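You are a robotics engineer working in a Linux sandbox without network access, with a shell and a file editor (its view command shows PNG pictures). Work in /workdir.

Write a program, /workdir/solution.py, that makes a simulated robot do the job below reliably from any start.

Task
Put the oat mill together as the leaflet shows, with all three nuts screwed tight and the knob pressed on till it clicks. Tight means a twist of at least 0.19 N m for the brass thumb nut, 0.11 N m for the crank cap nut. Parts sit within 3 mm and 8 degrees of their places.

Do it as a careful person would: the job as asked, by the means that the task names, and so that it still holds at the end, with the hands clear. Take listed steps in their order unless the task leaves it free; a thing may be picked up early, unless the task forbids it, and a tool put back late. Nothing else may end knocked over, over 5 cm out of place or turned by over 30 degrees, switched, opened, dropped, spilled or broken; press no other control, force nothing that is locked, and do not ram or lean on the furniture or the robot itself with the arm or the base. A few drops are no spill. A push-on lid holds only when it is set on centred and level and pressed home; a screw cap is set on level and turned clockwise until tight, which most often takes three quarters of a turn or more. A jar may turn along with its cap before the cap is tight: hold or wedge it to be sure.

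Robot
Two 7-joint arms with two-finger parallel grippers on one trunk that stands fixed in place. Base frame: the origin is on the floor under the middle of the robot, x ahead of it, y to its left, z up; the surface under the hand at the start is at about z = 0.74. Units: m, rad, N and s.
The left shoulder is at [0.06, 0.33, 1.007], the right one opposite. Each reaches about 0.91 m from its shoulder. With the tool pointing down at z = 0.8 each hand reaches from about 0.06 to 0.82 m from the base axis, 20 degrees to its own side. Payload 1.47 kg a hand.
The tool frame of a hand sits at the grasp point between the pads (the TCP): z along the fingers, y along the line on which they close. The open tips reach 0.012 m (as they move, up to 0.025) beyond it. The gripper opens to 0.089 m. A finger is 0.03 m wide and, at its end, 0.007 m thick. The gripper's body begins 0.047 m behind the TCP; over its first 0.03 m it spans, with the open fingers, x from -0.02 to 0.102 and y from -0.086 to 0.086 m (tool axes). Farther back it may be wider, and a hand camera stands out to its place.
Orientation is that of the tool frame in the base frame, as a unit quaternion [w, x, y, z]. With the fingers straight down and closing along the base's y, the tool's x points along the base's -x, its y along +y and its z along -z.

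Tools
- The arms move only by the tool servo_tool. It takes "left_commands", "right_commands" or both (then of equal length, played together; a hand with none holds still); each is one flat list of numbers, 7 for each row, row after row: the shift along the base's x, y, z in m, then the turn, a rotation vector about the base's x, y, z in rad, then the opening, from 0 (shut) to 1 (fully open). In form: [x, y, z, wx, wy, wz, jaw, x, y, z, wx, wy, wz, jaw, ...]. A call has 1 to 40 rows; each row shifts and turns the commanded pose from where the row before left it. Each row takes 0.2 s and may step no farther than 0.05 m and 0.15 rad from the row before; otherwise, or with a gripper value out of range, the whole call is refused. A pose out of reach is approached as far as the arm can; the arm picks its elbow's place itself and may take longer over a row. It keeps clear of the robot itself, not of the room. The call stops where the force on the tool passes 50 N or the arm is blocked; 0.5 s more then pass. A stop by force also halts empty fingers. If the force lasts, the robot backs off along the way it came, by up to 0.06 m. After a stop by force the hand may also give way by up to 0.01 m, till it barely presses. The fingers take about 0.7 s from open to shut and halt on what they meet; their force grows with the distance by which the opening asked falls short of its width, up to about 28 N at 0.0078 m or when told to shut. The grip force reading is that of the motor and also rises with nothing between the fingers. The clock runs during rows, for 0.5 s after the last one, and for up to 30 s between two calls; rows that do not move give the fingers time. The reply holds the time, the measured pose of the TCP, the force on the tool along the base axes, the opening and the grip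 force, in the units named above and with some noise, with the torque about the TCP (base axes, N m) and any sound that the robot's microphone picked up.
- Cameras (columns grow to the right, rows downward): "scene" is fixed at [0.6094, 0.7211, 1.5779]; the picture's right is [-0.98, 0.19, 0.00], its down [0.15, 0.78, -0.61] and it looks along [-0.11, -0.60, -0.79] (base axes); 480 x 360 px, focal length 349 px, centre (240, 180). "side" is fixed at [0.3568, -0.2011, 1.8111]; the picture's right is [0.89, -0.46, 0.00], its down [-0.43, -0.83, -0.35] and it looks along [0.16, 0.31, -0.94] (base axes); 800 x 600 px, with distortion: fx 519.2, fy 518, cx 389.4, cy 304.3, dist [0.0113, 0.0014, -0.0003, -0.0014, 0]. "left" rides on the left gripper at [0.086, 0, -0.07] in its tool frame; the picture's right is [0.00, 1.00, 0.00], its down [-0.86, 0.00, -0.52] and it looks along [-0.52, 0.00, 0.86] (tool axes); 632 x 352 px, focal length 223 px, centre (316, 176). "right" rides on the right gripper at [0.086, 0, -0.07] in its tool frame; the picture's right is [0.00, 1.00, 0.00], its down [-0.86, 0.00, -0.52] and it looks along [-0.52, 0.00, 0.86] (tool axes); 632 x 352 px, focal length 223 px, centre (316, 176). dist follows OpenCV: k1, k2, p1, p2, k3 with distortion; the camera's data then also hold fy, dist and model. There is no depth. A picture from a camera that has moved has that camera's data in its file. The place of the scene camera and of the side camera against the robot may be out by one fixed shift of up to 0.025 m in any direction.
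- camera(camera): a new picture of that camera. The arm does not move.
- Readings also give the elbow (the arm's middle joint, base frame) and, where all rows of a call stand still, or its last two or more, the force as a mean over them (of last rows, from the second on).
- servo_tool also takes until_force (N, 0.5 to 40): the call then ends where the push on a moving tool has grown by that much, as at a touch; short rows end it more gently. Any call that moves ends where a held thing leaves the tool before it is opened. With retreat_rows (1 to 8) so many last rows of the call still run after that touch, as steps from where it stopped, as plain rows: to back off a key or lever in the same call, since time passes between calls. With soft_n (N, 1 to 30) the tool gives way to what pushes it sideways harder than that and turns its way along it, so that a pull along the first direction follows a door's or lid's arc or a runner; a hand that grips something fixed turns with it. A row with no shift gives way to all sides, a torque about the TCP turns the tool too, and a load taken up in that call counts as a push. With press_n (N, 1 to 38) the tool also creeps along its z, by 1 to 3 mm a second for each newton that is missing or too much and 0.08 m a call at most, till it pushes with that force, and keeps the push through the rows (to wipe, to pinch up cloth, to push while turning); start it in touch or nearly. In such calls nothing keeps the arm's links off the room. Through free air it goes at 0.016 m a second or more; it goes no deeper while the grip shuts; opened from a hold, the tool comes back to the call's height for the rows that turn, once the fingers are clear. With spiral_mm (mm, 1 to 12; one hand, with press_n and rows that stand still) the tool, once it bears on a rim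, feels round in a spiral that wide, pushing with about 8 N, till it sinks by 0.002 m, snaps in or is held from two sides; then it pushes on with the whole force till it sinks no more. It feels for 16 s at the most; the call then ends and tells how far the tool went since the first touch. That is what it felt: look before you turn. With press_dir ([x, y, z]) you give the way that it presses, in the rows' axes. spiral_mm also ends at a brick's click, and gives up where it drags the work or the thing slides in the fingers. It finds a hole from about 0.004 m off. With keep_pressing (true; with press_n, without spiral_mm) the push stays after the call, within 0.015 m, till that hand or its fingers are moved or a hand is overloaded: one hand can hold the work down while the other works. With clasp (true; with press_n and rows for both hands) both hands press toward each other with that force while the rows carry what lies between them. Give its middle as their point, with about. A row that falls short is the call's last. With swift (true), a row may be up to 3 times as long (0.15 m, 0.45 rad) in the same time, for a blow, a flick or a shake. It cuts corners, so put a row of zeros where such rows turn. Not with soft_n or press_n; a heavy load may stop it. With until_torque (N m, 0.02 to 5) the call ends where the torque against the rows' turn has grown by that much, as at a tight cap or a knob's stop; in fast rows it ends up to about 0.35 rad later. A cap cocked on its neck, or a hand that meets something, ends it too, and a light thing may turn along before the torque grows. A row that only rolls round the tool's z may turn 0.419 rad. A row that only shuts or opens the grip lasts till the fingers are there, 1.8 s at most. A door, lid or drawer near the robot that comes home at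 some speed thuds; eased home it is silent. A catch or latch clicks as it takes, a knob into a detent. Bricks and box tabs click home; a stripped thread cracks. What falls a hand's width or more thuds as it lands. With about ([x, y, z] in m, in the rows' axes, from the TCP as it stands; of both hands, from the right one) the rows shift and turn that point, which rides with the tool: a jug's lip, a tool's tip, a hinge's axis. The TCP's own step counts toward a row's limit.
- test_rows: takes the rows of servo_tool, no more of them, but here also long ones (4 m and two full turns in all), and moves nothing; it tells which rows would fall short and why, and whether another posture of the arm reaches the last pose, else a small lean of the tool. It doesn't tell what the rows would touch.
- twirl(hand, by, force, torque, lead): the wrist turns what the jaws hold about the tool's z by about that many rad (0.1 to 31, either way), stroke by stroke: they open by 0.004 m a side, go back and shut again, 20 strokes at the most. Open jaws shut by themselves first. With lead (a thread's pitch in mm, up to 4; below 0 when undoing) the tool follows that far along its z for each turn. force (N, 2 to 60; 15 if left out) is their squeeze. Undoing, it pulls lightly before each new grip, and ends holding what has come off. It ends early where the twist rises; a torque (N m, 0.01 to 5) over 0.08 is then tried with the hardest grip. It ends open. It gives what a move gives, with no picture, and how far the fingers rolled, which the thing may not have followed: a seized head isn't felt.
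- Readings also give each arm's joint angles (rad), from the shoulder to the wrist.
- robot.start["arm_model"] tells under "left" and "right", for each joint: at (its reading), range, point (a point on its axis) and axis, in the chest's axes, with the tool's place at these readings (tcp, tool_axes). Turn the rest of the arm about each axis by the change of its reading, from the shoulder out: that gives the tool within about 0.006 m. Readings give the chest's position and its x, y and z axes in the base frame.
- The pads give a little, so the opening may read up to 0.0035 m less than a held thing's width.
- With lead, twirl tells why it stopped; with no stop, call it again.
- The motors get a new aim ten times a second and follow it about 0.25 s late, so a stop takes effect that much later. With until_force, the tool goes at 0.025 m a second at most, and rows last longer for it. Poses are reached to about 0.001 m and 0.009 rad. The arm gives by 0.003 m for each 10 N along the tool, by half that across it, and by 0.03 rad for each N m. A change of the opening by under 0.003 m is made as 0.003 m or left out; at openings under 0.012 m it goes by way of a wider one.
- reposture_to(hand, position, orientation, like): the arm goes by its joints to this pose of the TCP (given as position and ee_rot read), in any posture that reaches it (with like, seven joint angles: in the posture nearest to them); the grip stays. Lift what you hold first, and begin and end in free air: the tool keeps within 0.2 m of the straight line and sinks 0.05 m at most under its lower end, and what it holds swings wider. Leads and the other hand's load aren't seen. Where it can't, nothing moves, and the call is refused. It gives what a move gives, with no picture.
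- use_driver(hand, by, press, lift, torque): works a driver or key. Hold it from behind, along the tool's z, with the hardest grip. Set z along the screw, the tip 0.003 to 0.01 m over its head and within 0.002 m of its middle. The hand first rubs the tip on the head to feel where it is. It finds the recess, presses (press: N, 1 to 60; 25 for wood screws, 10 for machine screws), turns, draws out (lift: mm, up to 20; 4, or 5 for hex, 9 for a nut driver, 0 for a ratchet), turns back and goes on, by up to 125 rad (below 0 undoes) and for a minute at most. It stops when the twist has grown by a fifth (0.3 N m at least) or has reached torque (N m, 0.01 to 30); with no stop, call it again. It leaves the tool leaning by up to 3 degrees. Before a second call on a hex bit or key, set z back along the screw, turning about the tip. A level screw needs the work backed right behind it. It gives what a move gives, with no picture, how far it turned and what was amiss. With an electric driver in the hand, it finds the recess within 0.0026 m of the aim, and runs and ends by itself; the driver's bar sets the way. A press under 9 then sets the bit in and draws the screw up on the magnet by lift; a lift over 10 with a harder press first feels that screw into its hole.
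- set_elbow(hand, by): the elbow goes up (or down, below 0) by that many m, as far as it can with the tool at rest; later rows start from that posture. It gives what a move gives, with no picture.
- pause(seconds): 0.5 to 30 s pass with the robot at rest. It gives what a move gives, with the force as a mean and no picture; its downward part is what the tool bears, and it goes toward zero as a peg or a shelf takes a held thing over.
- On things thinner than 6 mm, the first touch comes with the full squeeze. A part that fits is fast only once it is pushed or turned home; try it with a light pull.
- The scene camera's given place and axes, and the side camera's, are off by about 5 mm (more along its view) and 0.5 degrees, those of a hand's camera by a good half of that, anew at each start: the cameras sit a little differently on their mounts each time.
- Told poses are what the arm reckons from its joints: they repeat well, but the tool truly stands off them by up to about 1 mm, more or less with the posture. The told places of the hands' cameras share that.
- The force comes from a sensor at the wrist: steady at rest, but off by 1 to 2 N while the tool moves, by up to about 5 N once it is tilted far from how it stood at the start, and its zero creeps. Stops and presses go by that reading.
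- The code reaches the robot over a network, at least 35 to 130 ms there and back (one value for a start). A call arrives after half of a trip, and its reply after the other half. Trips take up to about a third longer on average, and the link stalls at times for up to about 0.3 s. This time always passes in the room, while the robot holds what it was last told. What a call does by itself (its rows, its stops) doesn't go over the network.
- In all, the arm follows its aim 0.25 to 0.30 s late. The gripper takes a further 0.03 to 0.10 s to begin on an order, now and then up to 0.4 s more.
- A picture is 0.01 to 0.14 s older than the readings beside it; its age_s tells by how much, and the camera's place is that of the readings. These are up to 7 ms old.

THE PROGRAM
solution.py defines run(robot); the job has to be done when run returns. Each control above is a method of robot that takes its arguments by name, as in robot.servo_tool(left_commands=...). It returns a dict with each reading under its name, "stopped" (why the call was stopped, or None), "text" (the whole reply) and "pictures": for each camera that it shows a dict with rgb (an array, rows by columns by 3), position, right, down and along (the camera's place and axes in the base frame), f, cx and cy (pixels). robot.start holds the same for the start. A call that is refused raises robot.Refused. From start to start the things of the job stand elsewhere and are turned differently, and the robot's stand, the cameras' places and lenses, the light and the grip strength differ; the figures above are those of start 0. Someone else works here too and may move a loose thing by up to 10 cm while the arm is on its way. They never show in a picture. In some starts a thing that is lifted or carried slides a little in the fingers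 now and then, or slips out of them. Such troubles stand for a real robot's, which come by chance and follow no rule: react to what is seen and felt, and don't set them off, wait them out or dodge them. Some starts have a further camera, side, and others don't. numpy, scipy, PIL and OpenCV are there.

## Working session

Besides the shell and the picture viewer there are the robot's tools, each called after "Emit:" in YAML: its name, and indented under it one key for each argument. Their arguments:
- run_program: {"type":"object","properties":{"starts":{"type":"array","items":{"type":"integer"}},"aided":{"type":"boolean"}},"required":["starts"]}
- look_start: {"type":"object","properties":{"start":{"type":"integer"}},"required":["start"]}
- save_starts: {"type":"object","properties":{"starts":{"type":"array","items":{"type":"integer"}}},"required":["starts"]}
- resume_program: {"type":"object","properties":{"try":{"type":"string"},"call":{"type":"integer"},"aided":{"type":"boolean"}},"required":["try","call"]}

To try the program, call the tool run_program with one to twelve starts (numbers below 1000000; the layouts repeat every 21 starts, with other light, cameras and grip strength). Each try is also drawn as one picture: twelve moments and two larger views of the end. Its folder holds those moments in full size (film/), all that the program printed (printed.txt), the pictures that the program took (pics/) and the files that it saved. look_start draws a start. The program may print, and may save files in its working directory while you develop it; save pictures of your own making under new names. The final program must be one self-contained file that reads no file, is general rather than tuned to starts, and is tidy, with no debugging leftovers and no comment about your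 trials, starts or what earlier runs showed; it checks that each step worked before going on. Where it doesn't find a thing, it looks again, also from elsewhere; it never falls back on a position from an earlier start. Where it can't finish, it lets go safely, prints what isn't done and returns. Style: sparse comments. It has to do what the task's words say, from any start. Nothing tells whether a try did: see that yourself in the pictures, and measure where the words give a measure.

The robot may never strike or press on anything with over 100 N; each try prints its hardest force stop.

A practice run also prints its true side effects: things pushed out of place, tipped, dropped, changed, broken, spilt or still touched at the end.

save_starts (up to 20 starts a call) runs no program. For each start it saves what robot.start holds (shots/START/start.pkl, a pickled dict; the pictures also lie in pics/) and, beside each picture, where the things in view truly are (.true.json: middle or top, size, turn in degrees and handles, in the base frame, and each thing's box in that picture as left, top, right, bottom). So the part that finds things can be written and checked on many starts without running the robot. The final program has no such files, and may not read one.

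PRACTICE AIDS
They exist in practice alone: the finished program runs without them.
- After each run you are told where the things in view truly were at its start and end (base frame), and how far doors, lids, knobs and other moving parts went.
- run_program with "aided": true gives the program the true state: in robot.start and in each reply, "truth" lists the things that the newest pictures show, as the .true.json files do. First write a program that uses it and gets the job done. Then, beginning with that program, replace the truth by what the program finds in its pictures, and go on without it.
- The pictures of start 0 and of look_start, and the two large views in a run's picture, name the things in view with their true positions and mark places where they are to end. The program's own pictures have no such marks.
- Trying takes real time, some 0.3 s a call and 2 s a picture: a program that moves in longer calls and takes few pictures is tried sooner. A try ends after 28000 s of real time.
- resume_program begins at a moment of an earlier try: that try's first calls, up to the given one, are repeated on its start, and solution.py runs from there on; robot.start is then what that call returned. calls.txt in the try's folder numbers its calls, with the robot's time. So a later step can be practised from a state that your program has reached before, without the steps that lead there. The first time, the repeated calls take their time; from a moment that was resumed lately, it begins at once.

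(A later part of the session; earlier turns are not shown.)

```bash
cd /workdir; cat src/70_plan*
```

```text
# Choosing grasps

PITCHES = np.r_[-35:40:5, 40:100:10] * DEG
ROOMY, TIGHT = 7 * MM, 1.5 * MM
SPREADS = ((16 * MM, 0), (7 * MM, 0.5))
RELEASE = 9 * MM
LIFT = 30 * MM
FAIR = 7.5
OVERTURNED = 115 * DEG

Plan = collections.namedtuple("Plan", "cost arm grip grasp spread")


def purchase(grip, grasp):
    """Length in millimetres over which the pads bear on the part."""
    tip = fingertip(grip.width)
    middle = apply(grasp, tip * EZ)[0]
    best = 0
    for x in middle + np.arange(-12, 13, 4) * MM if len(grip.offsets) > 1 else [0]:
        on_pad = apply(inv(grasp), x * EX + spread(grip.low, grip.high, 0.5)[:, None] * EZ * MM)
        inset = np.minimum(15 * MM - abs(on_pad[:, 0]), 19 * MM - abs(tip - 19 * MM - on_pad[:, 2]))
        best = max(best, 0.5 * (inset / (4 * MM)).clip(0, 1).sum())
    return best


@functools.lru_cache(30)
def grasps(grip):
    """Costs, and tool poses in the grip's frame, the best first."""
    found = []
    tip = fingertip(grip.width)
    heights = np.arange(max(grip.low - 5, grip.high - 34), grip.high + 6, 1.5 if grip.high - grip.low < 25 else 2.5)
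    for pitch, x, aside, z in itertools.product(PITCHES, grip.offsets, (0, -4, 4, -8, 8), heights):
        if aside and len(grip.offsets) > 1:
            continue
        grasp = frame(np.array([x + aside, 0, z]) * MM, DOWN @ rot(pitch * EY)) @ frame(-tip * EZ)
        hold = purchase(grip, grasp)
        if hold > 2.2:
            weakness = 6 / min(hold, 30) + 5 / (1 + min(purchase(grip, shifted(grasp, 6 * MM * EZ)), 24))
            found.append((weakness + abs(x) / 50 + abs(aside) / 25 + 0.3 * abs(pitch) + 0.2 * (pitch < 0), grasp))
    return tuple(map(np.array, zip(*sorted(found, key=by_rating))))


class Site:
    """Where a hand takes or leaves a part: prices the wanted tool poses, for each arm, by reach and by room."""

    def __init__(self, bench, pose, rise, without=None, keep_out=np.zeros((0, 3))):
        self.bench, self.pose, self.rise = bench, pose, rise
        points = np.r_[bench.obstacles(without), keep_out]
        self.points, self.tree = points[norm(points - pose[:3, 3]) < 0.4], cKDTree(points)

    def strains(self, arms, Ts, boxes, wanted=True):
        costs = np.full((len(arms), *Ts.shape[:-2]), np.inf)
        above = Ts[..., 2, 3] + (Ts[..., 2, :3] @ box_corners(boxes).T).min(-1) > self.bench.table
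        for arm, own, asked in zip(arms, costs, np.broadcast_to(wanted & above, costs.shape)):
            if asked.any():
                own[asked] = np.maximum(arm.strain(Ts[asked]), arm.strain(shifted(Ts[asked], self.rise * EZ)))
        for T in self.bench.failed_grasps:
            costs += 2 * np.exp(-(((Ts - T) * [1.2, 1.2, 1.2, 30]) ** 2).sum((-1, -2)))
        return costs

    def crowding(self, arms, Ts, boxes, wanted):
        gaps = np.zeros(Ts.shape[:-2])
        gaps[wanted.any(0)] = self.bench.gaps(Ts[wanted.any(0)], boxes, self.points, ROOMY)
        costs = np.where(wanted & (gaps > TIGHT), 4 * (1 - gaps / ROOMY) ** 3, np.inf)
        for arm, own, asked in zip(arms, costs, np.isfinite(costs)):
            if asked.any():
                own[asked] += np.where(arm.forearm_gaps(Ts[asked], self.tree) > TIGHT, 0, np.inf)
        return costs

    def choose(self, arms, Ts, boxes):
        """The arm and the index of the tool pose that suit best."""
        costs = self.strains(arms, Ts, boxes)
        costs += self.crowding(arms, Ts, boxes, np.isfinite(costs))
        if not np.isfinite(costs).any():
            raise Trouble("the hand cannot get there")
        a, k = np.unravel_index(costs.argmin(), costs.shape)
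        return arms[a], k


def plan_grasp(arms, shape, grip, source, target, from_below=False):
    """The best grasp that suits both sites; its cost is infinite if there is none."""
    width, yaws = grip.width, grip.yaws
    fits = abs(wrap(yaws[:, None] - yaws, (shape.period or DEG) if grip is shape.grip else 2 * np.pi)) < DEG
    sides = grip.frame @ spin(yaws) @ turned(np.eye(4), from_below * np.pi * EY, (grip.low + grip.high) / 2 * MM * EZ)
    weaknesses, poses = grasps(grip)
    boxes = swept_boxes(width, width + RELEASE)
    best = Plan(np.inf, None, grip, None, None)

    def at_best_turn(costs):
        return np.where(fits, costs[..., None, :], np.inf).min(-1)

    def promising(costs):
        return costs < best.cost - 0.1

    for batch in np.split(np.arange(len(poses)), np.arange(1, len(poses) ** 0.5, dtype=int) ** 2):
        spun = sides @ poses[batch, None]
        here, there = source.pose @ spun, target.pose @ spun
        costs = weaknesses[batch, None] + source.strains(arms, here, boxes, promising(weaknesses[batch, None] + slant(here)))
        leaving = target.strains(arms, there, boxes, promising(at_best_turn(costs) + slant(there)))
        leaving += target.crowding(arms, there, boxes, promising(at_best_turn(costs) + leaving))
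        costs += at_best_turn(leaving)
        kept = promising(costs).any(0)
        costs[:, kept] += np.where(box_gaps(spun[kept], hand_boxes(width + 3 * MM), shape.skin, MM) > 0, 0, np.inf)
        for opening, extra in SPREADS:
            total = costs + extra + source.crowding(arms, here, swept_boxes(width, width + opening), promising(costs + extra))
            if promising(total).any():
                a, g, k = np.unravel_index(total.argmin(), total.shape)
                best = Plan(total[a, g, k], arms[a], grip, spun[g, k], opening)
    return best


def rough_grips(thing):
    """Grips across the thing's middle as it lies; good enough to move it to a better place."""
    ways = heading(circle(5)[:36])
    points = thing.skin - thing.centre
    along, across = points @ ways.T, points @ np.cross(EZ, ways).T
    low, high = (pick(np.where(abs(across) < 0.016, along, np.nan), axis=0) for pick in (np.nanmin, np.nanmax))
    axis = thing.pose[:3, 0 if thing.shape.long else 2]
    lengthwise = round(bearing(axis) / DEG / 5)
    for askew in (0, 18, 2, -2, 15, -15, 5, -5):
        k, top = (lengthwise + askew) % 36, 0.8 * points[:, 2].max() / MM if abs(askew) < 9 else 3
        if high[k] - low[k] < 0.075:
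            at = frame(thing.centre + (high + low)[k] / 2 * ways[k], spin(bearing(ways[k])))
            yield Grip((high - low)[k] / MM, -6, top, (0, 180), at=inv(thing.pose) @ at)


def rests(shape, tilt=0, drop=0):
    """Ways to set the shape down: turned about the vertical, tilted by so many degrees and let go so many millimetres up."""
    yaws = circle(60) if tilt else np.arange(0, shape.period or 1, 60 * DEG) + np.pi / 2
    return spin(yaws) @ frame(drop * MM * EZ, rot((tilt or 15 * (shape is CRANK)) * DEG * EY))


def resting_sites(bench, thing, spot, ways):
    for rest in ways:
        T = frame(spot, rest) @ frame(-thing.shape.centre)
        site = Site(bench, shifted(T, (spot + rest[:3, 3] - apply(T, thing.shape.skin).min(0)) * EZ), LIFT, thing)
        if site.tree.query(apply(site.pose, thing.shape.skin), distance_upper_bound=0.01)[0].min() > 5 * MM:
            yield site


def shifts(thing, pose):
    """Ways to make a thing easier to take: a grip, whether from the underside, and how to set it down."""
    shape, as_it_lies = thing.shape, spin(circle(120 if 1 < lean(pose) < 2.5 else 360)[::-1]) @ frame(R=pose)
    if lean(pose) > OVERTURNED:
        yield shape.grip, True, rests(shape, 70) if shape.radius > 0.025 else rests(shape, 88, 10)
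        yield shape.grip, True, as_it_lies
    else:
        yield PIN_GRIP if shape is CRANK and lean(pose) > 1 else shape.grip, False, rests(shape)
    for grip in rough_grips(thing):
        on_edge = shape in SLATS and 1 < lean(pose) < OVERTURNED
        yield grip, False, shifted(as_it_lies @ frame(R=rot(0.45 * swing(EZ, pose[2, :3]))), 6 * MM * EZ) if on_edge else as_it_lies


def plan_fetch(bench, arms, shape, target_without):
    """How to take a loose thing of this shape: the plan, the thing, its pose, and a site if it must be set down first."""
    sources = [(thing, Site(bench, T, LIFT, thing)) for thing in bench.loose if thing.shape is shape
               for T in (thing.pose, reversed_pose(shape, thing.pose))[:1 + (shape in REVERSIBLE and lean(thing.pose) > 1)]]
    best = min(((plan_grasp(arms, shape, shape.grip, source, target_without(thing)), thing, source.pose, None)
                for thing, source in sources), key=lambda option: option[0].cost)
    for thing, source in sources:
        for grip, from_below, ways in shifts(thing, source.pose):
            if best[0].cost < FAIR or plan_grasp(arms, shape, grip, source, source, from_below).arm is None:
                continue
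            for spot in bench.free_spots(shape, 3):
                for site in resting_sites(bench, thing, spot, (rest for rest in ways if best[0].cost >= FAIR)):
                    plan = plan_grasp(arms, shape, grip, source, site, from_below)
                    if plan.arm and not 30 * DEG < lean(site.pose) < lean(source.pose) - 20 * DEG:
                        onward = plan_grasp(arms, shape, shape.grip, site, target_without(thing)).cost
                        plan = plan._replace(cost=(FAIR + max(plan.cost, min(onward, 5 * FAIR))) / 2)
                    if plan.cost < best[0].cost - 0.5:
                        best = plan, thing, source.pose, site
                if best[0].cost < 1.5 * FAIR:
                    break
    return best


def upright_axes(pose):
    """Axes in the tool frame: across the held part, along the closing line, and along the part."""
    z = pose[:3, 2]
    x = unit(np.cross(EY, z))
    return np.c_[x, np.cross(z, x), z]


def squared(grip, pose):
    """The part's pose in the tool frame once the pads have centred and straightened it."""
    pose = pose @ grip.frame
    pads = apply(inv(pose), 0.017 * EZ)
    pivot = apply(pose, [pads[0] * (len(grip.offsets) > 1), 0, np.clip(pads[2], grip.low * MM, grip.high * MM)])
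    closing = bearing(pose[1, :3])
    if grip.flat:
        closing -= min(wrap(closing - np.pi / 2 - grip.yaws), key=abs)
    return shifted(turned(pose, swing(pose[:3, :3] @ heading(closing), EY), pivot), -pivot[1] * EY) @ inv(grip.frame)
```

```bash
cd /workdir; cat src/60_find*
```

```text
# Finding parts

CELL = 3 * MM

Look = collections.namedtuple("Look", "tints edges filled")
LOOKS = {DECK: Look((0.18, 0.01, -0.17), 0.49, 0.75),
         BRIDGE: Look((0.19, -0.01, -0.18), 0.58, 0.7),
         NUT: Look((0.27, -0.35, -0.75), 0.52, 1),
         KNOB: Look((0.36, -0.63, -0.18), 0.6, 0.95),
         RING: Look((0.11, -0.82, 0.04), 0.58, 0.95),
         CAP: Look((0.14, -0.88, 0.03), 0.75, 1),
         POST: Look((0.16, -1.01, -0.03), 0.68, 0.9),
         CUP: Look((0.12, -0.12, -0.04), 0.46, 0.55),
         SIEVE: Look((0.07, -0.31, 0.07), 0.44, 0.85),
         AXLE: Look((0.1, -0.05, 0.01), 0.35, 0.65),
         CRANK: Look((0.08, -0.16, 0.06), 0.36, 0.8),
         CONE: Look((0.07, 0.08, 0.06), 0.4, 0.55),
         HOPPER: Look((0.05, 0.04, 0.04), 0.29, 0.3)}
ROUNDS = ((2, 0.9), (4, 0.9), (9, 0.85), (16, 0.7))
NUDGES = np.array(list(itertools.product((-2, 2), (-2, 2), (-3, 3)))) * MM

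Sighting = collections.namedtuple("Sighting", "rating thing")


def by_rating(entry):
    return entry[0]


def clearness(shape, T, views, others=()):
    return agreement(shape, T, views, others) / LOOKS[shape].edges


def likeness(shape, tints):
    usual = np.array(LOOKS[shape].tints)
    return 1 / (1 + norm((tints - usual) / ([0.1, 0.3, 0.1] + 0.25 * abs(usual))) ** 4)


def scan(shape, turns, spots, views, ground=None):
    """For each turn of the shape, its best match with the pictures when its middle is at one of the spots."""
    middle = spots.mean(0)
    for R in turns:
        T = frame(middle, R) @ frame(-shape.centre)
        shifts = spots - middle
        if ground:
            low = apply(T, shape.hull)
            low = low[low[:, 2] < low[:, 2].min() + 0.01]
            shifts[:, 2] = (ground(low + shifts[:, None]) - low[:, 2]).max(1)
            lift = shifts[:, 2].mean() * EZ
            T, shifts = shifted(T, lift), shifts - lift
        total, count = np.zeros(len(spots)), 10
        for view in views:
            points, _, normals, _ = view.edges(shape, T)
            if len(points):
                every = slice(None, None, 1 + len(points) // 70)
                grain = sample(view.soft_grain, view.pixels(points[every] + shifts[:, None]))
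                weights = balanced(normals[every], np.ones(grain.shape[1]))
                total += grain.reshape(len(spots), -1) @ (weights[:, None] * doubled(normals[every])).ravel()
                count += weights.sum()
        yield total.max() / count, shifted(T, shifts[total.argmax()])


def oddness(bench, view):
    """How far each pixel's colour is from that of the bare board or table behind it, and where that can be told."""
    height, width = view.free.shape
    rays = np.float32(view.rays(np.mgrid[:width, :height].T.reshape(-1, 2))).reshape(height, width, 3)
    behind = view.eye + rays * ((bench.board.pose[2, 3] - view.eye[2]) / np.minimum(rays[..., 2:], -1e-3))
    known = bench.on_table(behind, -0.01) & (view.free > 0) & (rays[..., 2] < -0.4)
    level = known.copy()
    for card in bench.leaflet:
        at = view.pixels(card.skin)
        at = at[(abs(at) < 900).all(1)]
        if len(at):
            level &= cv2.fillConvexPoly(np.ones_like(view.free), cv2.convexHull(np.int32(at)), 0) > 0
    tints = bench.tints(view) * np.float32([12, 3.5, 10])
    odd = np.ones((height, width), np.float32)
    known &= level | (tints[..., 1] < -0.7)
    for part in (level & bench.on_board(behind), level & ~bench.on_board(behind)):
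        if part.sum() < 2000:
            known &= ~part
            continue
        bare = np.median(tints[part], axis=0)
        for tolerance in (1.5, 0.6):
            weight = np.float32(part * (np.exp(-(norm(tints - bare) / tolerance) ** 2) + 1e-3))[..., None]
            blend = cv2.blur(cv2.blur(np.dstack([tints * weight, weight]), (71, 71)), (71, 71))
            bare = blend[..., :3] / np.maximum(blend[..., 3:], 1e-9)
        odd[part] = norm(tints - bare)[part]
    return np.dstack([np.minimum(cv2.blur(odd, (3, 3)), 1), known * (0.1 * (1 - view.glare) if view.camera.dazzled else 1)])


@functools.lru_cache(None)
def attitudes(shape):
    """Turns in which the shape may rest: about upright, lying or upside down, and propped up."""
    step = min(0.35, (4 if shape is AXLE else 7) * MM / shape.radius)
    if shape.long:
        rolls, pitches = np.arange(-180, 180, 22.5) * DEG, (0, 14 * DEG) if shape is CRANK else (0,)
        angles = itertools.product(spread(0, shape.period, 0.7 * step), pitches, rolls)
    else:
        tilts = np.array([0, 92]) * DEG if shape is AXLE else np.linspace(0, np.pi, 1 + 2 * round(np.pi / 2 / step))
        angles = [(yaw, tilt, 0) for tilt in tilts for yaw in spread(0, 2 * np.pi, step / (np.sin(tilt) + 1e-6))]
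    turns = Rotation.from_euler("ZYX", list(angles)).as_matrix()
    turns = turns[lean(turns) < (91 if shape in REVERSIBLE else 181) * DEG]
    kinds = np.where(lean(turns) < 32 * DEG, 0, np.where(abs(wrap(lean(turns), np.pi / 2)) < 15 * DEG, 1, 2))
    return [turns[kinds == kind] for kind in np.unique(kinds)]


def best_views(views, point, count):
    """The nearest pictures of the point, from different sides."""
    views = [view for view in views if view.shows(point + 0.012 * np.r_[np.eye(3), -np.eye(3)]).all()]
    ways = np.array([view.eye - point for view in views]).reshape(-1, 3)
    costs, chosen = norm(ways) * [1 + view.camera.dazzled for view in views], []
    for _ in range(min(count, len(views))):
        k = costs.argmin()
        chosen.append(views[k])
        costs *= 1 + np.exp(-(norm(unit(ways) - unit(ways[k])) / 0.3) ** 2)
        costs[k] = np.inf
    return chosen


def aligned(shape, T, views, others=()):
    """The pose slid along a slender part and turned about a keyed one until its ends, lugs or flats match best."""
    def best(options):
        return max(T @ options, key=lambda option: agreement(shape, option, views, others))

    if shape.long or shape is AXLE:
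        T = best(frame(np.arange(-12, 13, 1.5)[:, None] * MM * (EX if shape.long else EZ)))
    if shape.period and not shape.long:
        T = best(spin(np.arange(0, shape.period, 4 * DEG)))
    return T


class Search:
    """Looks for parts where the pictures show something of their colour that no known thing explains."""

    def __init__(self, bench, views, focus=None):
        self.bench, self.views, self.focus = bench, views, focus
        self.odd = [packed(oddness(bench, view)) for view in views]
        self.tints = [packed(bench.tints(view)) for view in views]
        self.spots = lattice((0.15, -0.75), (1, 0.75), CELL)
        self.spots[..., 2] = bench.ground(self.spots)
        self.layers = [self.probe(self.spots + height * MM * EZ) for height in (7, 18)]
        self.tried = {}

    def probe(self, points):
        """How much the points stand out in all pictures that show them, their colour, and how far to trust that."""
        count = plainness = colour = 0
        for view, oddities, tints in zip(self.views, self.odd, self.tints):
            at = view.pixels(points)
            odd, known = np.moveaxis(sample(oddities, at) + 1e-6, -1, 0)
            count += known
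            plainness += known / (odd + 0.05)
            colour += sample(tints, at) * known[..., None]
        return count / plainness, colour / count[..., None], count / (count + 2)

    def unexplained(self, rim):
        mask = np.ones(self.spots.shape[:2], np.uint8)
        for thing in self.bench.things():
            if thing.shape is not PEG:
                cells = np.int32((thing.skin - self.spots[0, 0])[:, 1::-1] / CELL + 0.5)
                cv2.fillConvexPoly(mask, cv2.convexHull(np.ascontiguousarray(cells)), 0)
        return ndimage.distance_transform_edt(mask) * CELL > rim

    def strangers(self):
        """Points that cover the bulky things which are no part of the mill."""
        filled, _, trust = self.layers[1]
        bulky = ndimage.binary_opening((filled * trust > 0.65) & self.unexplained(0.02), iterations=11)
        return thin_out(np.concatenate([self.spots[bulky] + height * EZ for height in (0.015, 0.04)]), 0.01)

    def rate(self, shape, T, views, others):
        """About one where the pictures show the shape at this pose."""
        filled, _, trust = self.probe(apply(T, shape.hull - MM * unit(shape.hull - shape.centre)))
        filled = np.percentile(filled[trust > 0.3], 20) if (trust > 0.3).any() else 0
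        colour = likeness(shape, np.median(self.probe(apply(T, shape.bulk))[1], axis=0))
        return (clearness(shape, T, views, others) * self.bench.soundness(shape, T)
                * min(1, filled / LOOKS[shape].filled) * min(1, 0.45 + colour))

    def match(self, shape, turns, spots):
        middle = spots.mean(0) + 0.015 * EZ
        views = best_views(self.views, middle, 10)
        if len(views) < 2:
            return Sighting(0, None)
        others = self.bench.around(Thing(shape, frame(middle)), 0.08)
        guesses = []
        for _, T in sorted(scan(shape, turns, spots, views[:4], self.bench.ground), key=lambda entry: -entry[0]):
            if len(guesses) < 2 + len(turns) ** 0.35 and all(norm(apply(T - other, shape.hull)).max() > 9 * MM for other in guesses):
                guesses.append(T)
        fits = [refine(shape, T, views, leeway((6, 6, 2), 10), (3, 2, 1.5, 1), others) for T in guesses]
        T = max(fits, key=lambda T: self.rate(shape, T, views, others))
        ways = [T] if shape in REVERSIBLE else [T, reversed_pose(shape, T)]
        fits = [refine(shape, aligned(shape, T, views, others), views, leeway(2, 5), (2, 1.5, 1), others) for T in ways]
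        doubt = 0.3 if self.focus is None else 0.05
        T = max(fits, key=lambda T: support(shape, T, views, others) @ [1, -0.12]
                * self.bench.soundness(shape, T) * (1 - doubt * (lean(T) > 135 * DEG)))
        rating = self.rate(shape, T, views, others)
        for nudge in NUDGES:
            if 0.25 < rating < 0.95:
                other = shifted(turned(T, nudge[2] / shape.radius * EZ, apply(T, shape.centre)), nudge * [1, 1, 0])
                other = refine(shape, other, views, leeway((3, 3, 1), 5), (2, 1.5, 1), others)
                rating, T = max((rating, T), (self.rate(shape, other, views, others), other), key=by_rating)
        return Sighting(rating * (not self.bench.is_taken(Thing(shape, T))), Thing(shape, T))

    def leads(self, shape):
        """Kinds of attitude and spots at which to try the shape, the likeliest first."""
        promise = np.max([filled * trust * likeness(shape, tints) for filled, tints, trust in self.layers], axis=0)
        promise = cv2.GaussianBlur(promise * self.unexplained(3 * MM), (0, 0), 0.6 * shape.box[1, 1] / CELL)
        if shape.long or shape is AXLE:
            offsets = lattice([-shape.radius] * 2, [shape.radius] * 2, CELL)
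            bars = [np.float32((abs(offsets @ way) < CELL) & (norm(offsets) < shape.radius)) for way in heading(circle(20) / 2)]
            promise = np.max([cv2.filter2D(promise, -1, bar / bar.sum()) for bar in bars], axis=0)
        leads = [(0, 0, self.bench.fixtures[0].pose[None, :3, 3])] if shape is AXLE else []
        for rank in range(1, 15):
            peak = self.focus if rank == 1 and self.focus is not None else self.spots.reshape(-1, 3)[promise.argmax()]
            distance = norm((self.spots - peak)[..., :2])
            distance -= distance.min()
            promise[distance < 12 * MM + 0.5 * shape.radius] = 0
            leads += [(rank * (1, 1.5, 4.5)[kind], kind, self.spots[distance < (16 if kind else 12) * MM + 0.3 * shape.radius])
                      for kind in range(len(attitudes(shape)))]
        return [lead[1:] for lead in sorted(leads, key=lambda lead: lead[0])]

    def is_sure(self, sighting):
        """Anything but a plain, upright part has to be seen from near by."""
        near = self.focus is not None and norm((sighting.thing.centre - self.focus)[:2]) < 0.06
        return near or (sighting.rating > 0.85 and lean(sighting.thing.pose) < 20 * DEG)

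    def accept(self, thing):
        self.bench.loose.append(Thing(thing.shape, self.bench.levelled(thing.shape, thing.pose)))
        for key, (rating, other) in self.tried.items():
            if rating and self.bench.is_taken(other):
                self.tried[key] = Sighting(0, None)

    def find(self, shapes):
        """Adds the shapes that it is sure of to the bench's loose things, and returns sightings of the rest."""
        missing = sorted(shapes, key=list(LOOKS).index)
        for tries, least in ROUNDS:
            for shape in list(missing):
                for kind, spots in self.leads(shape)[:tries]:
                    key = shape, kind, spots.tobytes()
                    if key not in self.tried and not any(map(self.is_sure, self.sightings(shape, 0.9))):
                        self.tried[key] = self.match(shape, attitudes(shape)[kind], spots)
                for sighting in filter(self.is_sure, self.sightings(shape, least)[:missing.count(shape)]):
                    self.accept(sighting.thing)
                    missing.remove(shape)
                    break
        return [sighting for shape in set(missing) for sighting in self.sightings(shape, 0.4)]

    def sightings(self, shape, least):
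        return sorted((entry for key, entry in self.tried.items() if key[0] is shape and entry.rating > least),
                      key=by_rating, reverse=True)
```

```bash
cd /workdir; dev/lg 34 78 820 870 220
```

```text
 #820 1689s r servo 3 [0. 0. 0.] -> [680.1 -4.6 959.4] F [-1.8 -0.4 0.5] w35.2 {'heard': 'thud'}
 #821 1690s r servo 5 [ 0. 0. 30.] -> [679.8 -4.5 989.6] F [-2.2 -0.5 0. ] w35.2
 GONE knob confirm [220] 0.28 0.8 fit101
 #823 1692s l servo 3 [0. 0. 0.] -> [ 360.2 369.8 1086.1] F [-0.4 -0.3 -0.2] w88.8
 #824 1693s r servo 1 [ 0. 0. 25.] -> [ 680. -4.8 1013.6] F [-1.8 -0.5 0.4] w35.2
 #825 1696s r repos -> [ 360. -289.8 1086.9] F [-0.4 -0.3 0.9] w35.2
 #826 1700s l repos -> [ 623.5 22.7 1067. ] F [-0.9 -0.2 0.1] w88.8
 #828 1702s l repos -> [ 612. 9.7 1066.3] F [-0.3 -0.8 -0.5] w88.8
 #830 1704s l repos -> [ 624.4 24.5 1066.4] F [-0.1 -0.2 0.3] w88.8
 #832 1706s l repos -> [ 640. 56.2 1065.8] F [-0.4 -0.1 -0.6] w88.8
 #834 1708s l repos -> [ 644.9 75.3 1066.6] F [-0.3 0. -0.2] w88.8
 #836 1710s l repos -> [ 641.2 57. 1066.9] F [-0.4 -0.1 -0.2] w88.8
 GONE knob confirm [221, 222, 223, 224, 225, 226] -0.02 1.0 fit102
PRINT Trying again: the knob did not stay in its place.
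STEP 16 knob call 837
 #838 1717s l repos -> [ 623.8 22.7 1067.2] F [-0.4 -0.1 -0.3] w88.8
 #840 1720s l repos -> [ 611.8 9.9 1066.9] F [-0.4 0. -0.1] w88.8
 #842 1722s l repos -> [ 624.4 24.6 1066.8] F [-0.5 0. -0.1] w88.8
 #844 1724s l repos -> [ 640.4 56.2 1066.7] F [-0.2 -0.3 0. ] w88.8
 #846 1726s l repos -> [ 645.2 74.7 1066.5] F [-0.6 0. -0.5] w88.8
 #848 1728s l repos -> [ 641.6 56.5 1066.2] F [-0.4 0.3 0. ] w88.8
 fit103 find_on_mill knob v[227, 228, 229, 230, 231, 232] [680.5 15.1 939.0 yaw 84.1 lean 2.4@-48] moved [-0.6 -0.9 0.1] [ 1.8 1.6 -0. ] ag -0.03
 #850 1735s l repos -> [641.6 13.4 955.2] F [-0.4 0.8 -0.4] w88.8
 #851 1737s l servo 3 [ 0. 0. -50.] -> [641.2 12.7 904.9] F [-0.1 -0.1 0.2] w88.8
 #853 1738s l servo 3 [ 0. 0. 60.] -> [641.8 13.6 963.8] F [-0.8 0.1 -1. ] w88.8
 #854 1740s l repos -> [654.8 -15.7 939.8] F [-0.7 0. -0.2] w88.8
 #855 1742s l servo 3 [ 8.6 -5. -50. ] -> [663.8 -20.3 890.2] F [-0.6 0.2 -0.3] w88.8
 #857 1744s l servo 3 [-8.6 5. 75. ] -> [654.3 -15.1 965.4] F [-0.4 -0.2 -0.5] w88.8
 #858 1745s l servo 1 [-8.6 5. 5. ] -> [646.4 -10.2 969.8] F [-0.4 0. -0.3] w88.8
 #859 1747s l repos -> [659.6 6. 970.6] F [-0.7 0.1 -0.1] w88.8
 #860 1748s l servo 3 [ 17.6 -9.5 -50. ] -> [677. -3.4 920.2] F [-0.4 0. -0.6] w88.8
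 #862 1750s l servo 3 [-26.4 14.3 75. ] -> [650.7 10.6 994.7] F [-0.6 0. 0. ] w88.8
 #863 1752s l repos -> [667.2 42.8 989.3] F [-0.4 0.1 -0.2] w88.8
 #864 1754s l servo 2 [ 9. -4.3 -25. ] -> [676.9 39. 965.5] F [-0.5 -0.1 -0.6] w88.8
 #866 1755s l servo 1 [ 0. 0. 10.] -> [675.8 38.6 974.6] F [-0.6 0.2 -0.1] w88.8
 #867 1757s l repos -> [681.7 59.2 975.4] F [-0.5 -0.1 -0.1] w88.8
 #868 1758s l servo 2 [ 9.2 -4. -25. ] -> [690.2 54.8 950.5] F [-0.6 -0.1 0. ] w88.8
 #870 1760s l servo 1 [-9.2 4. 25. ] -> [681.5 58.8 974.1] F [-0.4 -0.2 0.2] w88.8
```

```bash
cd /workdir; dev/sm 34 78 80 83 66 69; grep -n "KNOB\b" -A6 src/20_shapes.py </dev/null | head -30; grep -n "^CRANK\|^PIN" -A5 src/20_shapes.py </dev/null | head -30
```

```text
66(3): found-knob_1.07/84° found-bridge_1.17/31° p3#224x6 p4#266x40 [4#399 burr deck does not go in.] slid4:0.69/0.78 p4#446x12 slid5:0.69/0.69 slid5:0.45/0.69 slid5:0.64/0.64 p5#514x5 slid5:0.50/0.64 p5#530x8 slid5:0.41/0.64 p5#551x40 [5#672 axle does not go in.] [5#795 axle has been moved.] found-axle_0.95/98° via5#868 found-axle_1.22/91° found-bridge_1.12/22° found-axle_1.24/91° [5#954 fingers missed axle.] found-axle_1.26/91° [5#987 fingers missed axle.] slid6:0.49/0.64 p6#1051x6 [6#1066 cone burr does not go in.] onmill p9#1179x3 p10#1216x6 via11#1235 [11#1275 bridge slipped out of fingers.] found-bridge_1.12/1° found-thumb_nut_1.37/1° p11#1338x3 found-thumb_nut_1.21/1° [12#1380 fingers missed thumb nut.] via14#1458 slid14:0.62/0.71 found-crank_1.24/14° p14#1532x14 [16#1668 The mill is assembled.] cpu512
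69(6): found-knob_1.14/84° found-flour_sieve_1.36/22° found-thumb_nut_0.98/90° found-ring_burr_1.10/0° slid4:0.70/0.79 p4#359x18 slid7:0.57/0.72 p7#518x5 found-knob_1.06/85° [10#745 spacer post is nowhere to be seen.] [10#849 spacer post is nowhere to be seen.] [10#977 spacer post is nowhere to be seen.] [10#1080 spacer post is nowhere to be seen.] [10#1182 spacer post is nowhere to be seen.] [10#1308 spacer post is nowhere to be seen.] [10#1433 Stopped: spacer post is nowhere to be seen] cpu657
78(15): found-knob_1.10/84° found-spacer_post_0.89/0° p3#216x1 slid4:0.68/0.79 p4#250x7 slid5:0.56/0.69 p5#303x4 p11#516x2 found-crank_1.06/13° [13#593 crank has been moved.] p13#617x1 slid16:0.49/0.68 p16#750x33 [16#836 knob did not stay in its place.] found-knob_1.22/85° [16#939 knob has not clicked.] [16#942 knob has not clicked.] [16#945 knob has not clicked.] [16#948 knob has not clicked.] [16#954 The mill is assembled.] cpu182
80(17): found-crank_1.25/21° found-knob_1.15/84° found-cone_burr_1.21/3° found-flour_cup_1.19/0° [0#147 flour cup has been moved.] p6#345x8 p7#400x2 p9#463x2 slid11:0.64/0.78 p11#528x1 slid11:0.59/0.78 p11#531x7 p13#621x3 p14#675x15 slid16:0.66/0.72 [16#809 knob did not stay in its place.] [16#915 knob is nowhere to be seen.] [16#969 knob is nowhere to be seen.] [16#1023 knob is nowhere to be seen.] [16#1077 knob is nowhere to be seen.] [16#1131 knob is nowhere to be seen.] [16#1185 Stopped: knob is nowhere to be seen] cpu391
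83(20): found-knob_1.24/85° p4#244x2 slid5:0.66/0.66 p5#282x40 [5#365 axle does not go in.] slid5:0.56/0.66 found-axle_1.48/2° [5#409 axle has been moved.] p11#623x1 found-thumb_nut_1.38/2° [12#654 fingers missed thumb nut.] via14#738 slid14:0.51/0.70 found-crank_1.04/14° p16#903x2 [16#925 knob did not stay in its place.] found-knob_1.23/85° [16#1024 The mill is assembled.] cpu174
211:KNOB = Shape("knob", [Lathe([(2.7, 0), (10.5, 0), (10.5, 17.5), (12.3, 22.5), (13, 29.5), (7, 34), (0, 34), (0, 16), (2.7, 16)])],
212-             Grip(26, 22, 32))
213-PIN_GRIP = Grip(5, 25, 40, at=frame(PIN_X * MM * EX))
214-REVERSIBLE = (POST, BRIDGE)
215-SLATS = (DECK, BRIDGE)
216-
217-
207:CRANK = Shape("crank", [tube(0, 9, 0, 24), rounded(3, 81, 6, 5.9, 20, 24), tube(0, 2.5, 24, 40, x=PIN_X),
208-                        hexagon(8.6, 0, 24, cut=True)], Grip(18, 0, 24, SIDES), 360)
209-CAP = Shape("cap nut", [Lathe([(3, 0), (12, 0), (12, 12.6), (8.5, 16), (4.5, 17.5), (0, 18), (0, 12), (3, 12)])],
210-            Grip(24, 0, 12))
211-KNOB = Shape("knob", [Lathe([(2.7, 0), (10.5, 0), (10.5, 17.5), (12.3, 22.5), (13, 29.5), (7, 34), (0, 34), (0, 16), (2.7, 16)])],
212-             Grip(26, 22, 32))
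213:PIN_GRIP = Grip(5, 25, 40, at=frame(PIN_X * MM * EX))
214-REVERSIBLE = (POST, BRIDGE)
215-SLATS = (DECK, BRIDGE)
216-
217-
218-def reversed_pose(shape, T):
```

```bash
cd /workdir; dev/lg 34 78 905 956 200 | tail -48; grep -n "call 9[0-9][0-9]" runs/034_start78/log.txt </dev/null
```

```text
 #905 1817s r servo 3 [0. 0. 0.] -> [707.4 -93.2 834.3] F [-0.7 -0.2 0.8] w42.4
 #906 1818s r servo 3 [-18.8 25. 8.6] -> [688.8 -68.3 842.8] F [-0.8 -0.1 0.6] w42.4
 fit104 pick knob v[245, 246, 247] [669.8 -82.7 761.3 yaw 71.1 lean 84.5@72] moved [ 0.3 0.1 -0. ] [ 0.8 -0.3 0.1] ag 0.69
 #908 1819s r servo 1 [ -2.7 1.8 -19.6] -> [685.7 -66.7 822.9] F [-0.4 -0.2 0.4] w42.4
 #909 1822s r servo 11 [ -5.4 5.7 -39.2] uf6} -> [681.1 -60.3 784.2] F [-0.7 -0.3 0.6] w42.4 M [ 0.02 -0.14 0.03]
 fit105 pick knob v[245, 246, 247, 248] [669.9 -82.7 761.6 yaw 70.9 lean 85.3@72] moved [ 0. 0. -0.] [-0.8 0.2 0.2] ag 0.67
 #911 1824s r servo 3 [0. 0. 0.] -> [681.2 -60.6 784.1] F [-0.8 -0.3 0.6] w26.8
 fit106 fit_load knob v[249] [-26.5 -0.1 20.5 yaw 94.2 lean 89.3@0] moved [ 0.1 -0.1 -0. ] [0.1 0.1 0. ] ag 0.58
 #913 1826s r servo 7 [ 0. 0. 30.] -> [681.4 -61.2 814.5] F [-0.9 -0.3 0.7] w26.8
 load [-26.5 -0.1 20.5 yaw 94.1 lean 89.3@0] v250 ag 0.76/0.76
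 #915 1829s r servo 9 [-36.7 -15.9 225. ] -> [ 644.5 -76.9 1039.4] F [-0.7 -0.4 0.7] w26.8
 #916 1830s r servo 1 [0. 0. 1.9] -> [ 644.3 -76.8 1041.1] F [-0.9 -0.3 0.6] w26.8
 #918 1832s r repos -> [ 662.9 -106.7 994.9] F [-0.1 0. 1.4] w26.8
 #919 1834s r repos -> [ 685.7 -106.6 998.8] F [0.1 0. 2.3] w26.8
 #920 1836s r repos -> [ 684.5 69.7 1041.3] F [-0.7 -0.3 3.4] w26.8
 #921 1837s r servo 3 [ 0. 0. -50.] -> [684.9 69.6 990.8] F [-0.5 0. 3.3] w26.8
 #923 1839s r servo 5 [-43.7 -89.9 0. ] -> [640.9 -20.8 991.1] F [-0.6 0.1 3.2] w26.8
 load [-26.5 -0.1 20.5 yaw 94.1 lean 89.3@0] v252 ag 0.70/0.76
 fit107 fit base v[251, 252] [683.0 90.5 749.9 yaw -90.2 lean 0.0@0] moved [0. 0. 0.] [ 0. 0. -0.] ag 0.00
 fit108 fit base v[251, 252] [710.3 136.4 750.0 yaw -68.9 lean 0.0@80] moved [0.3 0.9 0.1] [-0. 0. 0.3] ag -0.02
 #925 1841s r servo 3 [21.9 45. -8. ] -> [663.1 24.7 982.6] F [-0.7 0. 3.1] w26.8
 #926 1843s r servo 3 [0. 0. 0.] -> [662.9 24.6 982.8] F [-0.7 -0.1 3.3] w26.8
 sunk knob 206.7 for 207 off [0. 0.]
 load [-26.5 -0.1 20.5 yaw 94.0 lean 89.3@0] v253 ag 0.69/0.76
 fit109 locate crank v[251, 252, 253] [682.6 92.0 905.9 yaw -101.9 lean 0.8@-116] moved [-0.8 1.1 0.1] [-0.1 0. -0.5] ag 0.44
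 #928 1845s r servo 4 [-12.7 6. -0.3] -> [650.4 30.9 982.8] F [-0.3 0.3 3.7] w26.8
 #929 1850s r servo 18 [ 0. 0. -23.6] uf4.8} -> [650.8 30.4 958.8] F [-0.2 0.1 3.4] w26.8 M [0.29 0.39 0.04]
 sunk knob 182.7 for 183.0 off [ 0.7 -0.2]
 sunk knob 182.7 for 188.0 off [0. 0.]
 #930 1852s r servo 9 [ 0. 0. -8.7] uf4.8} -> [651.1 30.3 954.5] F [-1.2 -1.2 8.8] w26.8 M [0.31 0.41 0.06] row 8 (right hand): touch"}
 sunk knob 178.5 for 174.0 off [ 0.5 -0.1]
 #931 1853s r servo 3 [0. 0. 0.] -> [650.8 30.3 953.8] F [-0.1 -0.1 3.9] w35.2
 #932 1855s r servo 5 [ 0. 0. 30.] -> [651. 30.1 983.7] F [-0.1 -0.3 3.6] w35.2
 #934 1856s r servo 2 [ 0. 0. 50.] -> [ 651.2 30.4 1034.1] F [-0.2 0. 3.3] w35.2
 #935 1859s r repos -> [ 359.3 -289.6 1086.2] F [-0.7 -0.2 1. ] w35.2
 #936 1862s l repos -> [663.7 17.9 999.8] F [-0.4 1. 0.5] w88.8
 #937 1864s l servo 3 [0. 0. 0.] -> [663.4 17.7 999.6] F [-0.4 0.3 0.4] w0.0
 #938 1868s l servo 17 [ 0. 0. -18.] uf3} -> [663. 17.7 984.1] F [-0.6 0. 2.6] w0.0 M [ 0.02 -0.05 -0.01]
 #939 1870s l servo 9 [ 0. 0. 60.] -> [ 662.9 18.2 1041.8] F [-0.3 0.2 0.1] w0.0
PRINT Trying again: the knob has not clicked.
STEP 16 knob call 939
 #940 1871s l servo 3 [ 0.3 -0. -41.9] -> [ 663.4 18.4 1000.5] F [-0.2 0.3 -0.5] w0.0
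 #941 1875s l servo 17 [ 0. 0. -18.] uf3} -> [663.4 17.9 984. ] F [-0.5 0.2 2.3] w0.0 M [-0.05 -0.06 -0.01]
 #942 1878s l servo 9 [ 0. 0. 60.] -> [ 663.3 17.6 1042.5] F [-0.4 0.3 -0.2] w0.0
PRINT Trying again: the knob has not clicked.
1112:STEP 16 knob call 939
1117:STEP 16 knob call 942
1122:STEP 16 knob call 945
1127:STEP 16 knob call 948
```

```bash
cd /workdir; dev/lg 34 78 930 960 200 | tail -40
```

```text
 #930 1852s r servo 9 [ 0. 0. -8.7] uf4.8} -> [651.1 30.3 954.5] F [-1.2 -1.2 8.8] w26.8 M [0.31 0.41 0.06] row 8 (right hand): touch"}
 sunk knob 178.5 for 174.0 off [ 0.5 -0.1]
 #931 1853s r servo 3 [0. 0. 0.] -> [650.8 30.3 953.8] F [-0.1 -0.1 3.9] w35.2
 #932 1855s r servo 5 [ 0. 0. 30.] -> [651. 30.1 983.7] F [-0.1 -0.3 3.6] w35.2
 #934 1856s r servo 2 [ 0. 0. 50.] -> [ 651.2 30.4 1034.1] F [-0.2 0. 3.3] w35.2
 #935 1859s r repos -> [ 359.3 -289.6 1086.2] F [-0.7 -0.2 1. ] w35.2
 #936 1862s l repos -> [663.7 17.9 999.8] F [-0.4 1. 0.5] w88.8
 #937 1864s l servo 3 [0. 0. 0.] -> [663.4 17.7 999.6] F [-0.4 0.3 0.4] w0.0
 #938 1868s l servo 17 [ 0. 0. -18.] uf3} -> [663. 17.7 984.1] F [-0.6 0. 2.6] w0.0 M [ 0.02 -0.05 -0.01]
 #939 1870s l servo 9 [ 0. 0. 60.] -> [ 662.9 18.2 1041.8] F [-0.3 0.2 0.1] w0.0
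PRINT Trying again: the knob has not clicked.
STEP 16 knob call 939
 #940 1871s l servo 3 [ 0.3 -0. -41.9] -> [ 663.4 18.4 1000.5] F [-0.2 0.3 -0.5] w0.0
 #941 1875s l servo 17 [ 0. 0. -18.] uf3} -> [663.4 17.9 984. ] F [-0.5 0.2 2.3] w0.0 M [-0.05 -0.06 -0.01]
 #942 1878s l servo 9 [ 0. 0. 60.] -> [ 663.3 17.6 1042.5] F [-0.4 0.3 -0.2] w0.0
PRINT Trying again: the knob has not clicked.
STEP 16 knob call 942
 #943 1879s l servo 3 [ -0.1 0.6 -42.6] -> [ 663.4 18.6 1000.5] F [-0.6 0.1 0. ] w0.0
 #944 1883s l servo 17 [ 0. 0. -18.] uf3} -> [663.1 18.2 984.1] F [-0.8 0.1 2.6] w0.0 M [-0.05 -0.07 -0.03]
 #945 1886s l servo 9 [ 0. 0. 60.] -> [ 663. 18.6 1042.5] F [-0.4 0.4 -0.1] w0.0
PRINT Trying again: the knob has not clicked.
STEP 16 knob call 945
 #946 1887s l servo 3 [ 0.2 -0.4 -42.6] -> [663.9 19.1 999.9] F [-0.7 0.3 -0.1] w0.0
 #947 1891s l servo 17 [ 0. 0. -18.] uf3} -> [663.6 18.2 984.1] F [-0.8 0.1 2.6] w0.0 M [-0.01 -0.05 -0.03]
 #948 1894s l servo 9 [ 0. 0. 60.] -> [ 663.5 18.2 1042.8] F [-0.7 0.2 0.1] w0.0
PRINT Trying again: the knob has not clicked.
STEP 16 knob call 948
 #949 1895s l servo 3 [ -0.3 -0. -42.9] -> [662.8 17.9 999.6] F [-0.1 0.1 0.4] w0.0
 #950 1899s l servo 17 [ 0. 0. -18.] uf3} -> [663. 17.6 984.3] F [-0.4 -0.4 1.3] w0.0 M [ 0.03 -0.02 -0.02] row 17 (left hand): touch"}
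 #951 1901s l servo 6 [0. 0. 0.] {'press_n': 8, 'press_dir': [0, 0, -1]} -> [663. 17.3 983.9] F [-1.2 -0. 6. ] w0.0
 #952 1903s l servo 6 [0. 0. 0.] {'press_n': 14, 'press_dir': [0, 0, -1]} -> [663.2 16.8 983.3] F [-2.8 0.7 12.6] w0.0
 #953 1905s l servo 6 [0. 0. 0.] {'press_n': 19, 'press_dir': [0, 0, -1]} -> [663.3 16.6 982.4] F [-4.4 2.2 17.2] w0.0 {'heard': 'snap'}
 #954 1907s l servo 9 [ 0. 0. 60.] -> [ 662.9 18.2 1026. ] F [-0.3 0.3 0. ] w0.0
PRINT The mill is assembled.
 #955 1910s l repos -> [ 360.1 370.1 1086.2] F [-0.6 -0.1 0. ] w0.0
END cpu 182.34655331800002 calls 955
```

```bash
cd /workdir; dev/lg 34 78 728 756 170; dev/pr 34 78 745 822 | cut -c1-1500; dev/lg 34 78 812 820 170
```

```text
 #729 1548s r servo 3 [0. 0. 0.] -> [ 635.1 -251.3 832.5] F [-0.4 -0.5 1.4] w42.0
 #730 1550s r servo 3 [-22.3 -44.7 -0.1] -> [ 612.4 -296.8 832.3] F [-0.6 -0.2 1.2] w42.0
 fit96 pick knob v[210, 211, 212] [648.4 -313.9 752.5 yaw 151.5 lean 85.7@153] moved [-0.4 0.2 -0.1] [-0.5 -0.9 -0.4] ag 0.61
 #732 1551s r servo 1 [ 3.4 -1.4 -19.8] -> [ 615.9 -297.7 812.6] F [-0.8 -0.1 1.1] w42.0
 #733 1554s r servo 12 [ 9.7 -4.8 -38.5] uf6} -> [ 625.7 -302.1 773.8] F [-0.1 -0.6 1.6] w42.0 M [0.09 0.01 0.07]
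 fit97 pick knob v[210, 211, 212, 213] [648.3 -313.8 752.5 yaw 151.6 lean 85.4@153] moved [-0.1 0. 0.1] [0.1 0.2 0.1] ag 0.53
 #735 1556s r servo 3 [0. 0. 0.] -> [ 625.6 -302.1 773.8] F [-0.3 -0.5 1.6] w26.4
 fit98 fit_load knob v[214] [-18.6 0.0 27.8 yaw 0.1 lean 110.6@0] moved [0.2 0. 0.2] [-0. 0.1 0. ] ag 0.43
 #737 1558s r servo 7 [ 0. 0. 30.] -> [ 626.5 -301.9 803.9] F [-0.5 -0.6 1.2] w26.4
 load [-18.6 0.0 27.8 yaw 0.3 lean 110.6@0] v215 ag 0.74/0.68
 #739 1560s r servo 5 [ 0. 0. 125.] -> [ 625.5 -302. 929.2] F [-0.4 -0.3 1.2] w26.4
 #740 1562s r repos -> [631. 1.6 992.5] F [-1.9 -0.5 0. ] w26.4
 #742 1564s r servo 5 [99.7 -7.9 0. ] -> [730.8 -6.8 991.7] F [-1.8 -0.7 0.2] w26.4
 SLID knob 5 [-18.7 -0.0 35.1 yaw -1.1 lean 125.6@0] v217 ag 0.49/0.68
 fit99 fit base v[216, 217] [683.0 90.5 749.6 yaw -90.2 lean 0.0@127] moved [ 1.3 -0.8 -0.4] [-0. -0. -0.1] ag 0.51
 #744 1566s r servo 1 [ 0. 0. 25.] -> [ 730.5 -6.5 1017.6] F [-1.9 -0.9 0.3] w26.4
 #745 1567s r repos -> [ 682. -2.6 1018. ] F [-1.4 -1.1 0.4] w26.4
 #746 1568s r servo 2 [ 0. 0. -25.] -> [681.6 -1.8 992.9] F [-1.6 -0.6 0.2] w26.4
 #747 1569s r servo 3 [0. 0. 0.] -> [681.7 -1.8 993. ] F [-1.7 -0.6 0.2] w26.4
 sunk knob 207.5 for 207 off [0. 0.]
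 load [-18.7 -0.0 35.1 yaw -1.2 lean 125.6@0] v218 ag 0.51/0.68
 fit100 locate crank v[216, 217, 218] [683.1 91.0 905.9 yaw -91.0 lean 0.9@-115] moved [-0.1 -0.5 0.3] [-0.4 -0.3 0.3] ag 0.01
 #749 1572s r servo 2 [-2.4 -0.3 0.5] -> [679.5 -1.8 993.2] F [-1.9 -0.8 0.5] w26.4
 #750 1575s r servo 19 [ 0. 0. -24.7] uf4.8} -> [679.4 -2. 976.4] F [-1.7 -0.9 1.2] w26.4 M [ 0.02 -0.18 -0.16] row 15 (right hand): touch"}
 load [-18.7 -0.0 35.0 yaw -1.1 lean 125.6@0] v219 ag 0.53/0.68
 PROBING z191.9 [-0.1 0.1 0.1] push [] next [ 0.3 -0.6 0. ]
 #752 1576s r servo 2 [ 0.4 -0.6 2.1] uf10} -> [679.9 -2.8 977.9] F [-1.7 -0.8 0.2] w26.4 M [ 0.01 -0.18 -0.15]
 #753 1578s r servo 6 [ 0. 0. -4.3] uf4.8} -> [680.6 -3. 976.8] F [-2.4 -1.4 4.2] w26.4 M [ 0.03 -0.17 -0.15]
 PROBING z192.1 [ 1.1 -1.1 0.1] push [] next [0.8 0. 0. ]
 #754 1580s r servo 3 [-0.2 1. 4.6] uf10} -> [679.6 -2.2 979.1] F [-1.8 -0.7 0.2] w26.4 M [ 0. -0.19 -0.16]
 #755 1582s r servo 7 [ 0. 0. -5.5] uf4.8} -> [679.9 -2. 976.6] F [-2.3 -1.4 4.1] w26.4 M [ 0.09 -0.17 -0.15]
 PROBING z191.9 [ 0.4 -0.1 0.1] push [] next [-0.3 -0.8 0. ]
 #756 1583s r servo 3 [-0.6 -0.8 5.3] uf10} -> [679.2 -2.4 978.1] F [-2. -0.8 0.2] w26.4 M [ 0.01 -0.2 -0.18]

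sunk knob 207.5 for 207 off [0. 0.]
 -0.1,0.1,0.1:191.9 1.1,-1.1,0.1:192.1 0.4,-0.1,0.1:191.9 0.2,-0.6,-0.4:191.9 -1.1,-0.6,-0.4:192.0 1.3,0.6,0.1:191.9 -0.8,0.8,0.1:191.6 0.7,1.6,0.1:191.4 -0.6,-1.1,0.1:192.1 -1.2,0.1,0.1:191.9 1.5,0.1,0.2:191.7 0.1,-1.9,0.1:191.9 0.4,0.9,0.1:191.4 -0.8,2.9,0.1:191.3 -0.2,1.6,0.2:191.5 -2.1,1.4,0.1:191.4 -1.7,-0.8,0.2:192.0 2.,-0.6,0.3:191.9 -2.,0.3,0.2:191.7 -1.4,-2.3,0.2:192.1 -1.6,2.1,0.2:191.4 1.9,1.8,0.2:191.1 0.8,3.3,0.3:191.0 2.2,2.8,0.2:191.2 1.2,-1.9,0.1:192.1 0.4,2.4,0.1:191.2 2.2,1.4,0.2:191.4 2.4,0.3,0.2:191.2 -1.8,-1.5,0.2:191.8 -0.3,-1.9,0.2:191.6 2.,-1.7,0.2:191.8 -2.9,-0.9,0.2:191.7 -0.5,0.1,0.2:191.5 
sunk knob 183.2 for 183.0 off [ 0.6 -2.4]
sunk knob 183.2 for 188.0 off [0. 0.]
sunk knob 175.1 for 174.0 off [-0.1 -0.5]

 #812 1674s r servo 3 [-4.5 1.2 5.9] uf10} -> [676.3 -2.5 979. ] F [-1.8 -0.7 -0.3] w26.4 M [ 0.07 -0.19 -0.16]
 #813 1676s r servo 7 [ 0. 0. -5.5] uf4.8} -> [676.7 -3. 976.3] F [-2.6 -1.2 3.9] w26.4 M [ 0.05 -0.13 -0.15]
 PROBING z191.7 [-2.9 -0.9 0.2] push [] next [-0.6 0. 0. ]
 #814 1678s r servo 3 [2.3 1. 5.4] uf10} -> [678.8 -1.9 979.7] F [-1.7 -0.3 0. ] w26.4 M [-0.01 -0.18 -0.16]
 #815 1680s r servo 7 [ 0. 0. -6.2] uf4.8} -> [679.1 -2. 976.1] F [-2.3 -0.9 4. ] w26.4 M [ 0.01 -0.12 -0.14]
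 PROBING z191.5 [-0.5 0.1 0.2] push [] next [ 0.6 -2.8 0. ]
 #816 1681s r servo 3 [ 1. -2.8 6. ] uf10} -> [680.1 -4.5 979.1] F [-1.8 -0.5 0.2] w26.4 M [-0.02 -0.19 -0.18]
 #817 1683s r servo 7 [ 0. 0. -5.6] uf4.8} -> [680.3 -4.4 973.5] F [-1.9 -0.5 0.2] w26.4 M [-0.01 -0.19 -0.18]
 #818 1685s r servo 7 [ 0. 0. -4.9] uf4.8} -> [680.2 -4.3 968.8] F [-1.9 -0.5 0.2] w26.4 M [-0.01 -0.2 -0.19]
 sunk knob 183.2 for 183.0 off [ 0.6 -2.4]
 sunk knob 183.2 for 188.0 off [0. 0.]
 #819 1687s r servo 9 [ 0. 0. -9.2] uf4.8} -> [680.1 -4.8 960.6] F [-1.8 -0.9 1.2] w26.4 M [-0.01 -0.16 -0.15]
 sunk knob 175.1 for 174.0 off [-0.1 -0.5]
 #820 1689s r servo 3 [0. 0. 0.] -> [680.1 -4.6 959.4] F [-1.8 -0.4 0.5] w35.2 {'heard': 'thud'}
```

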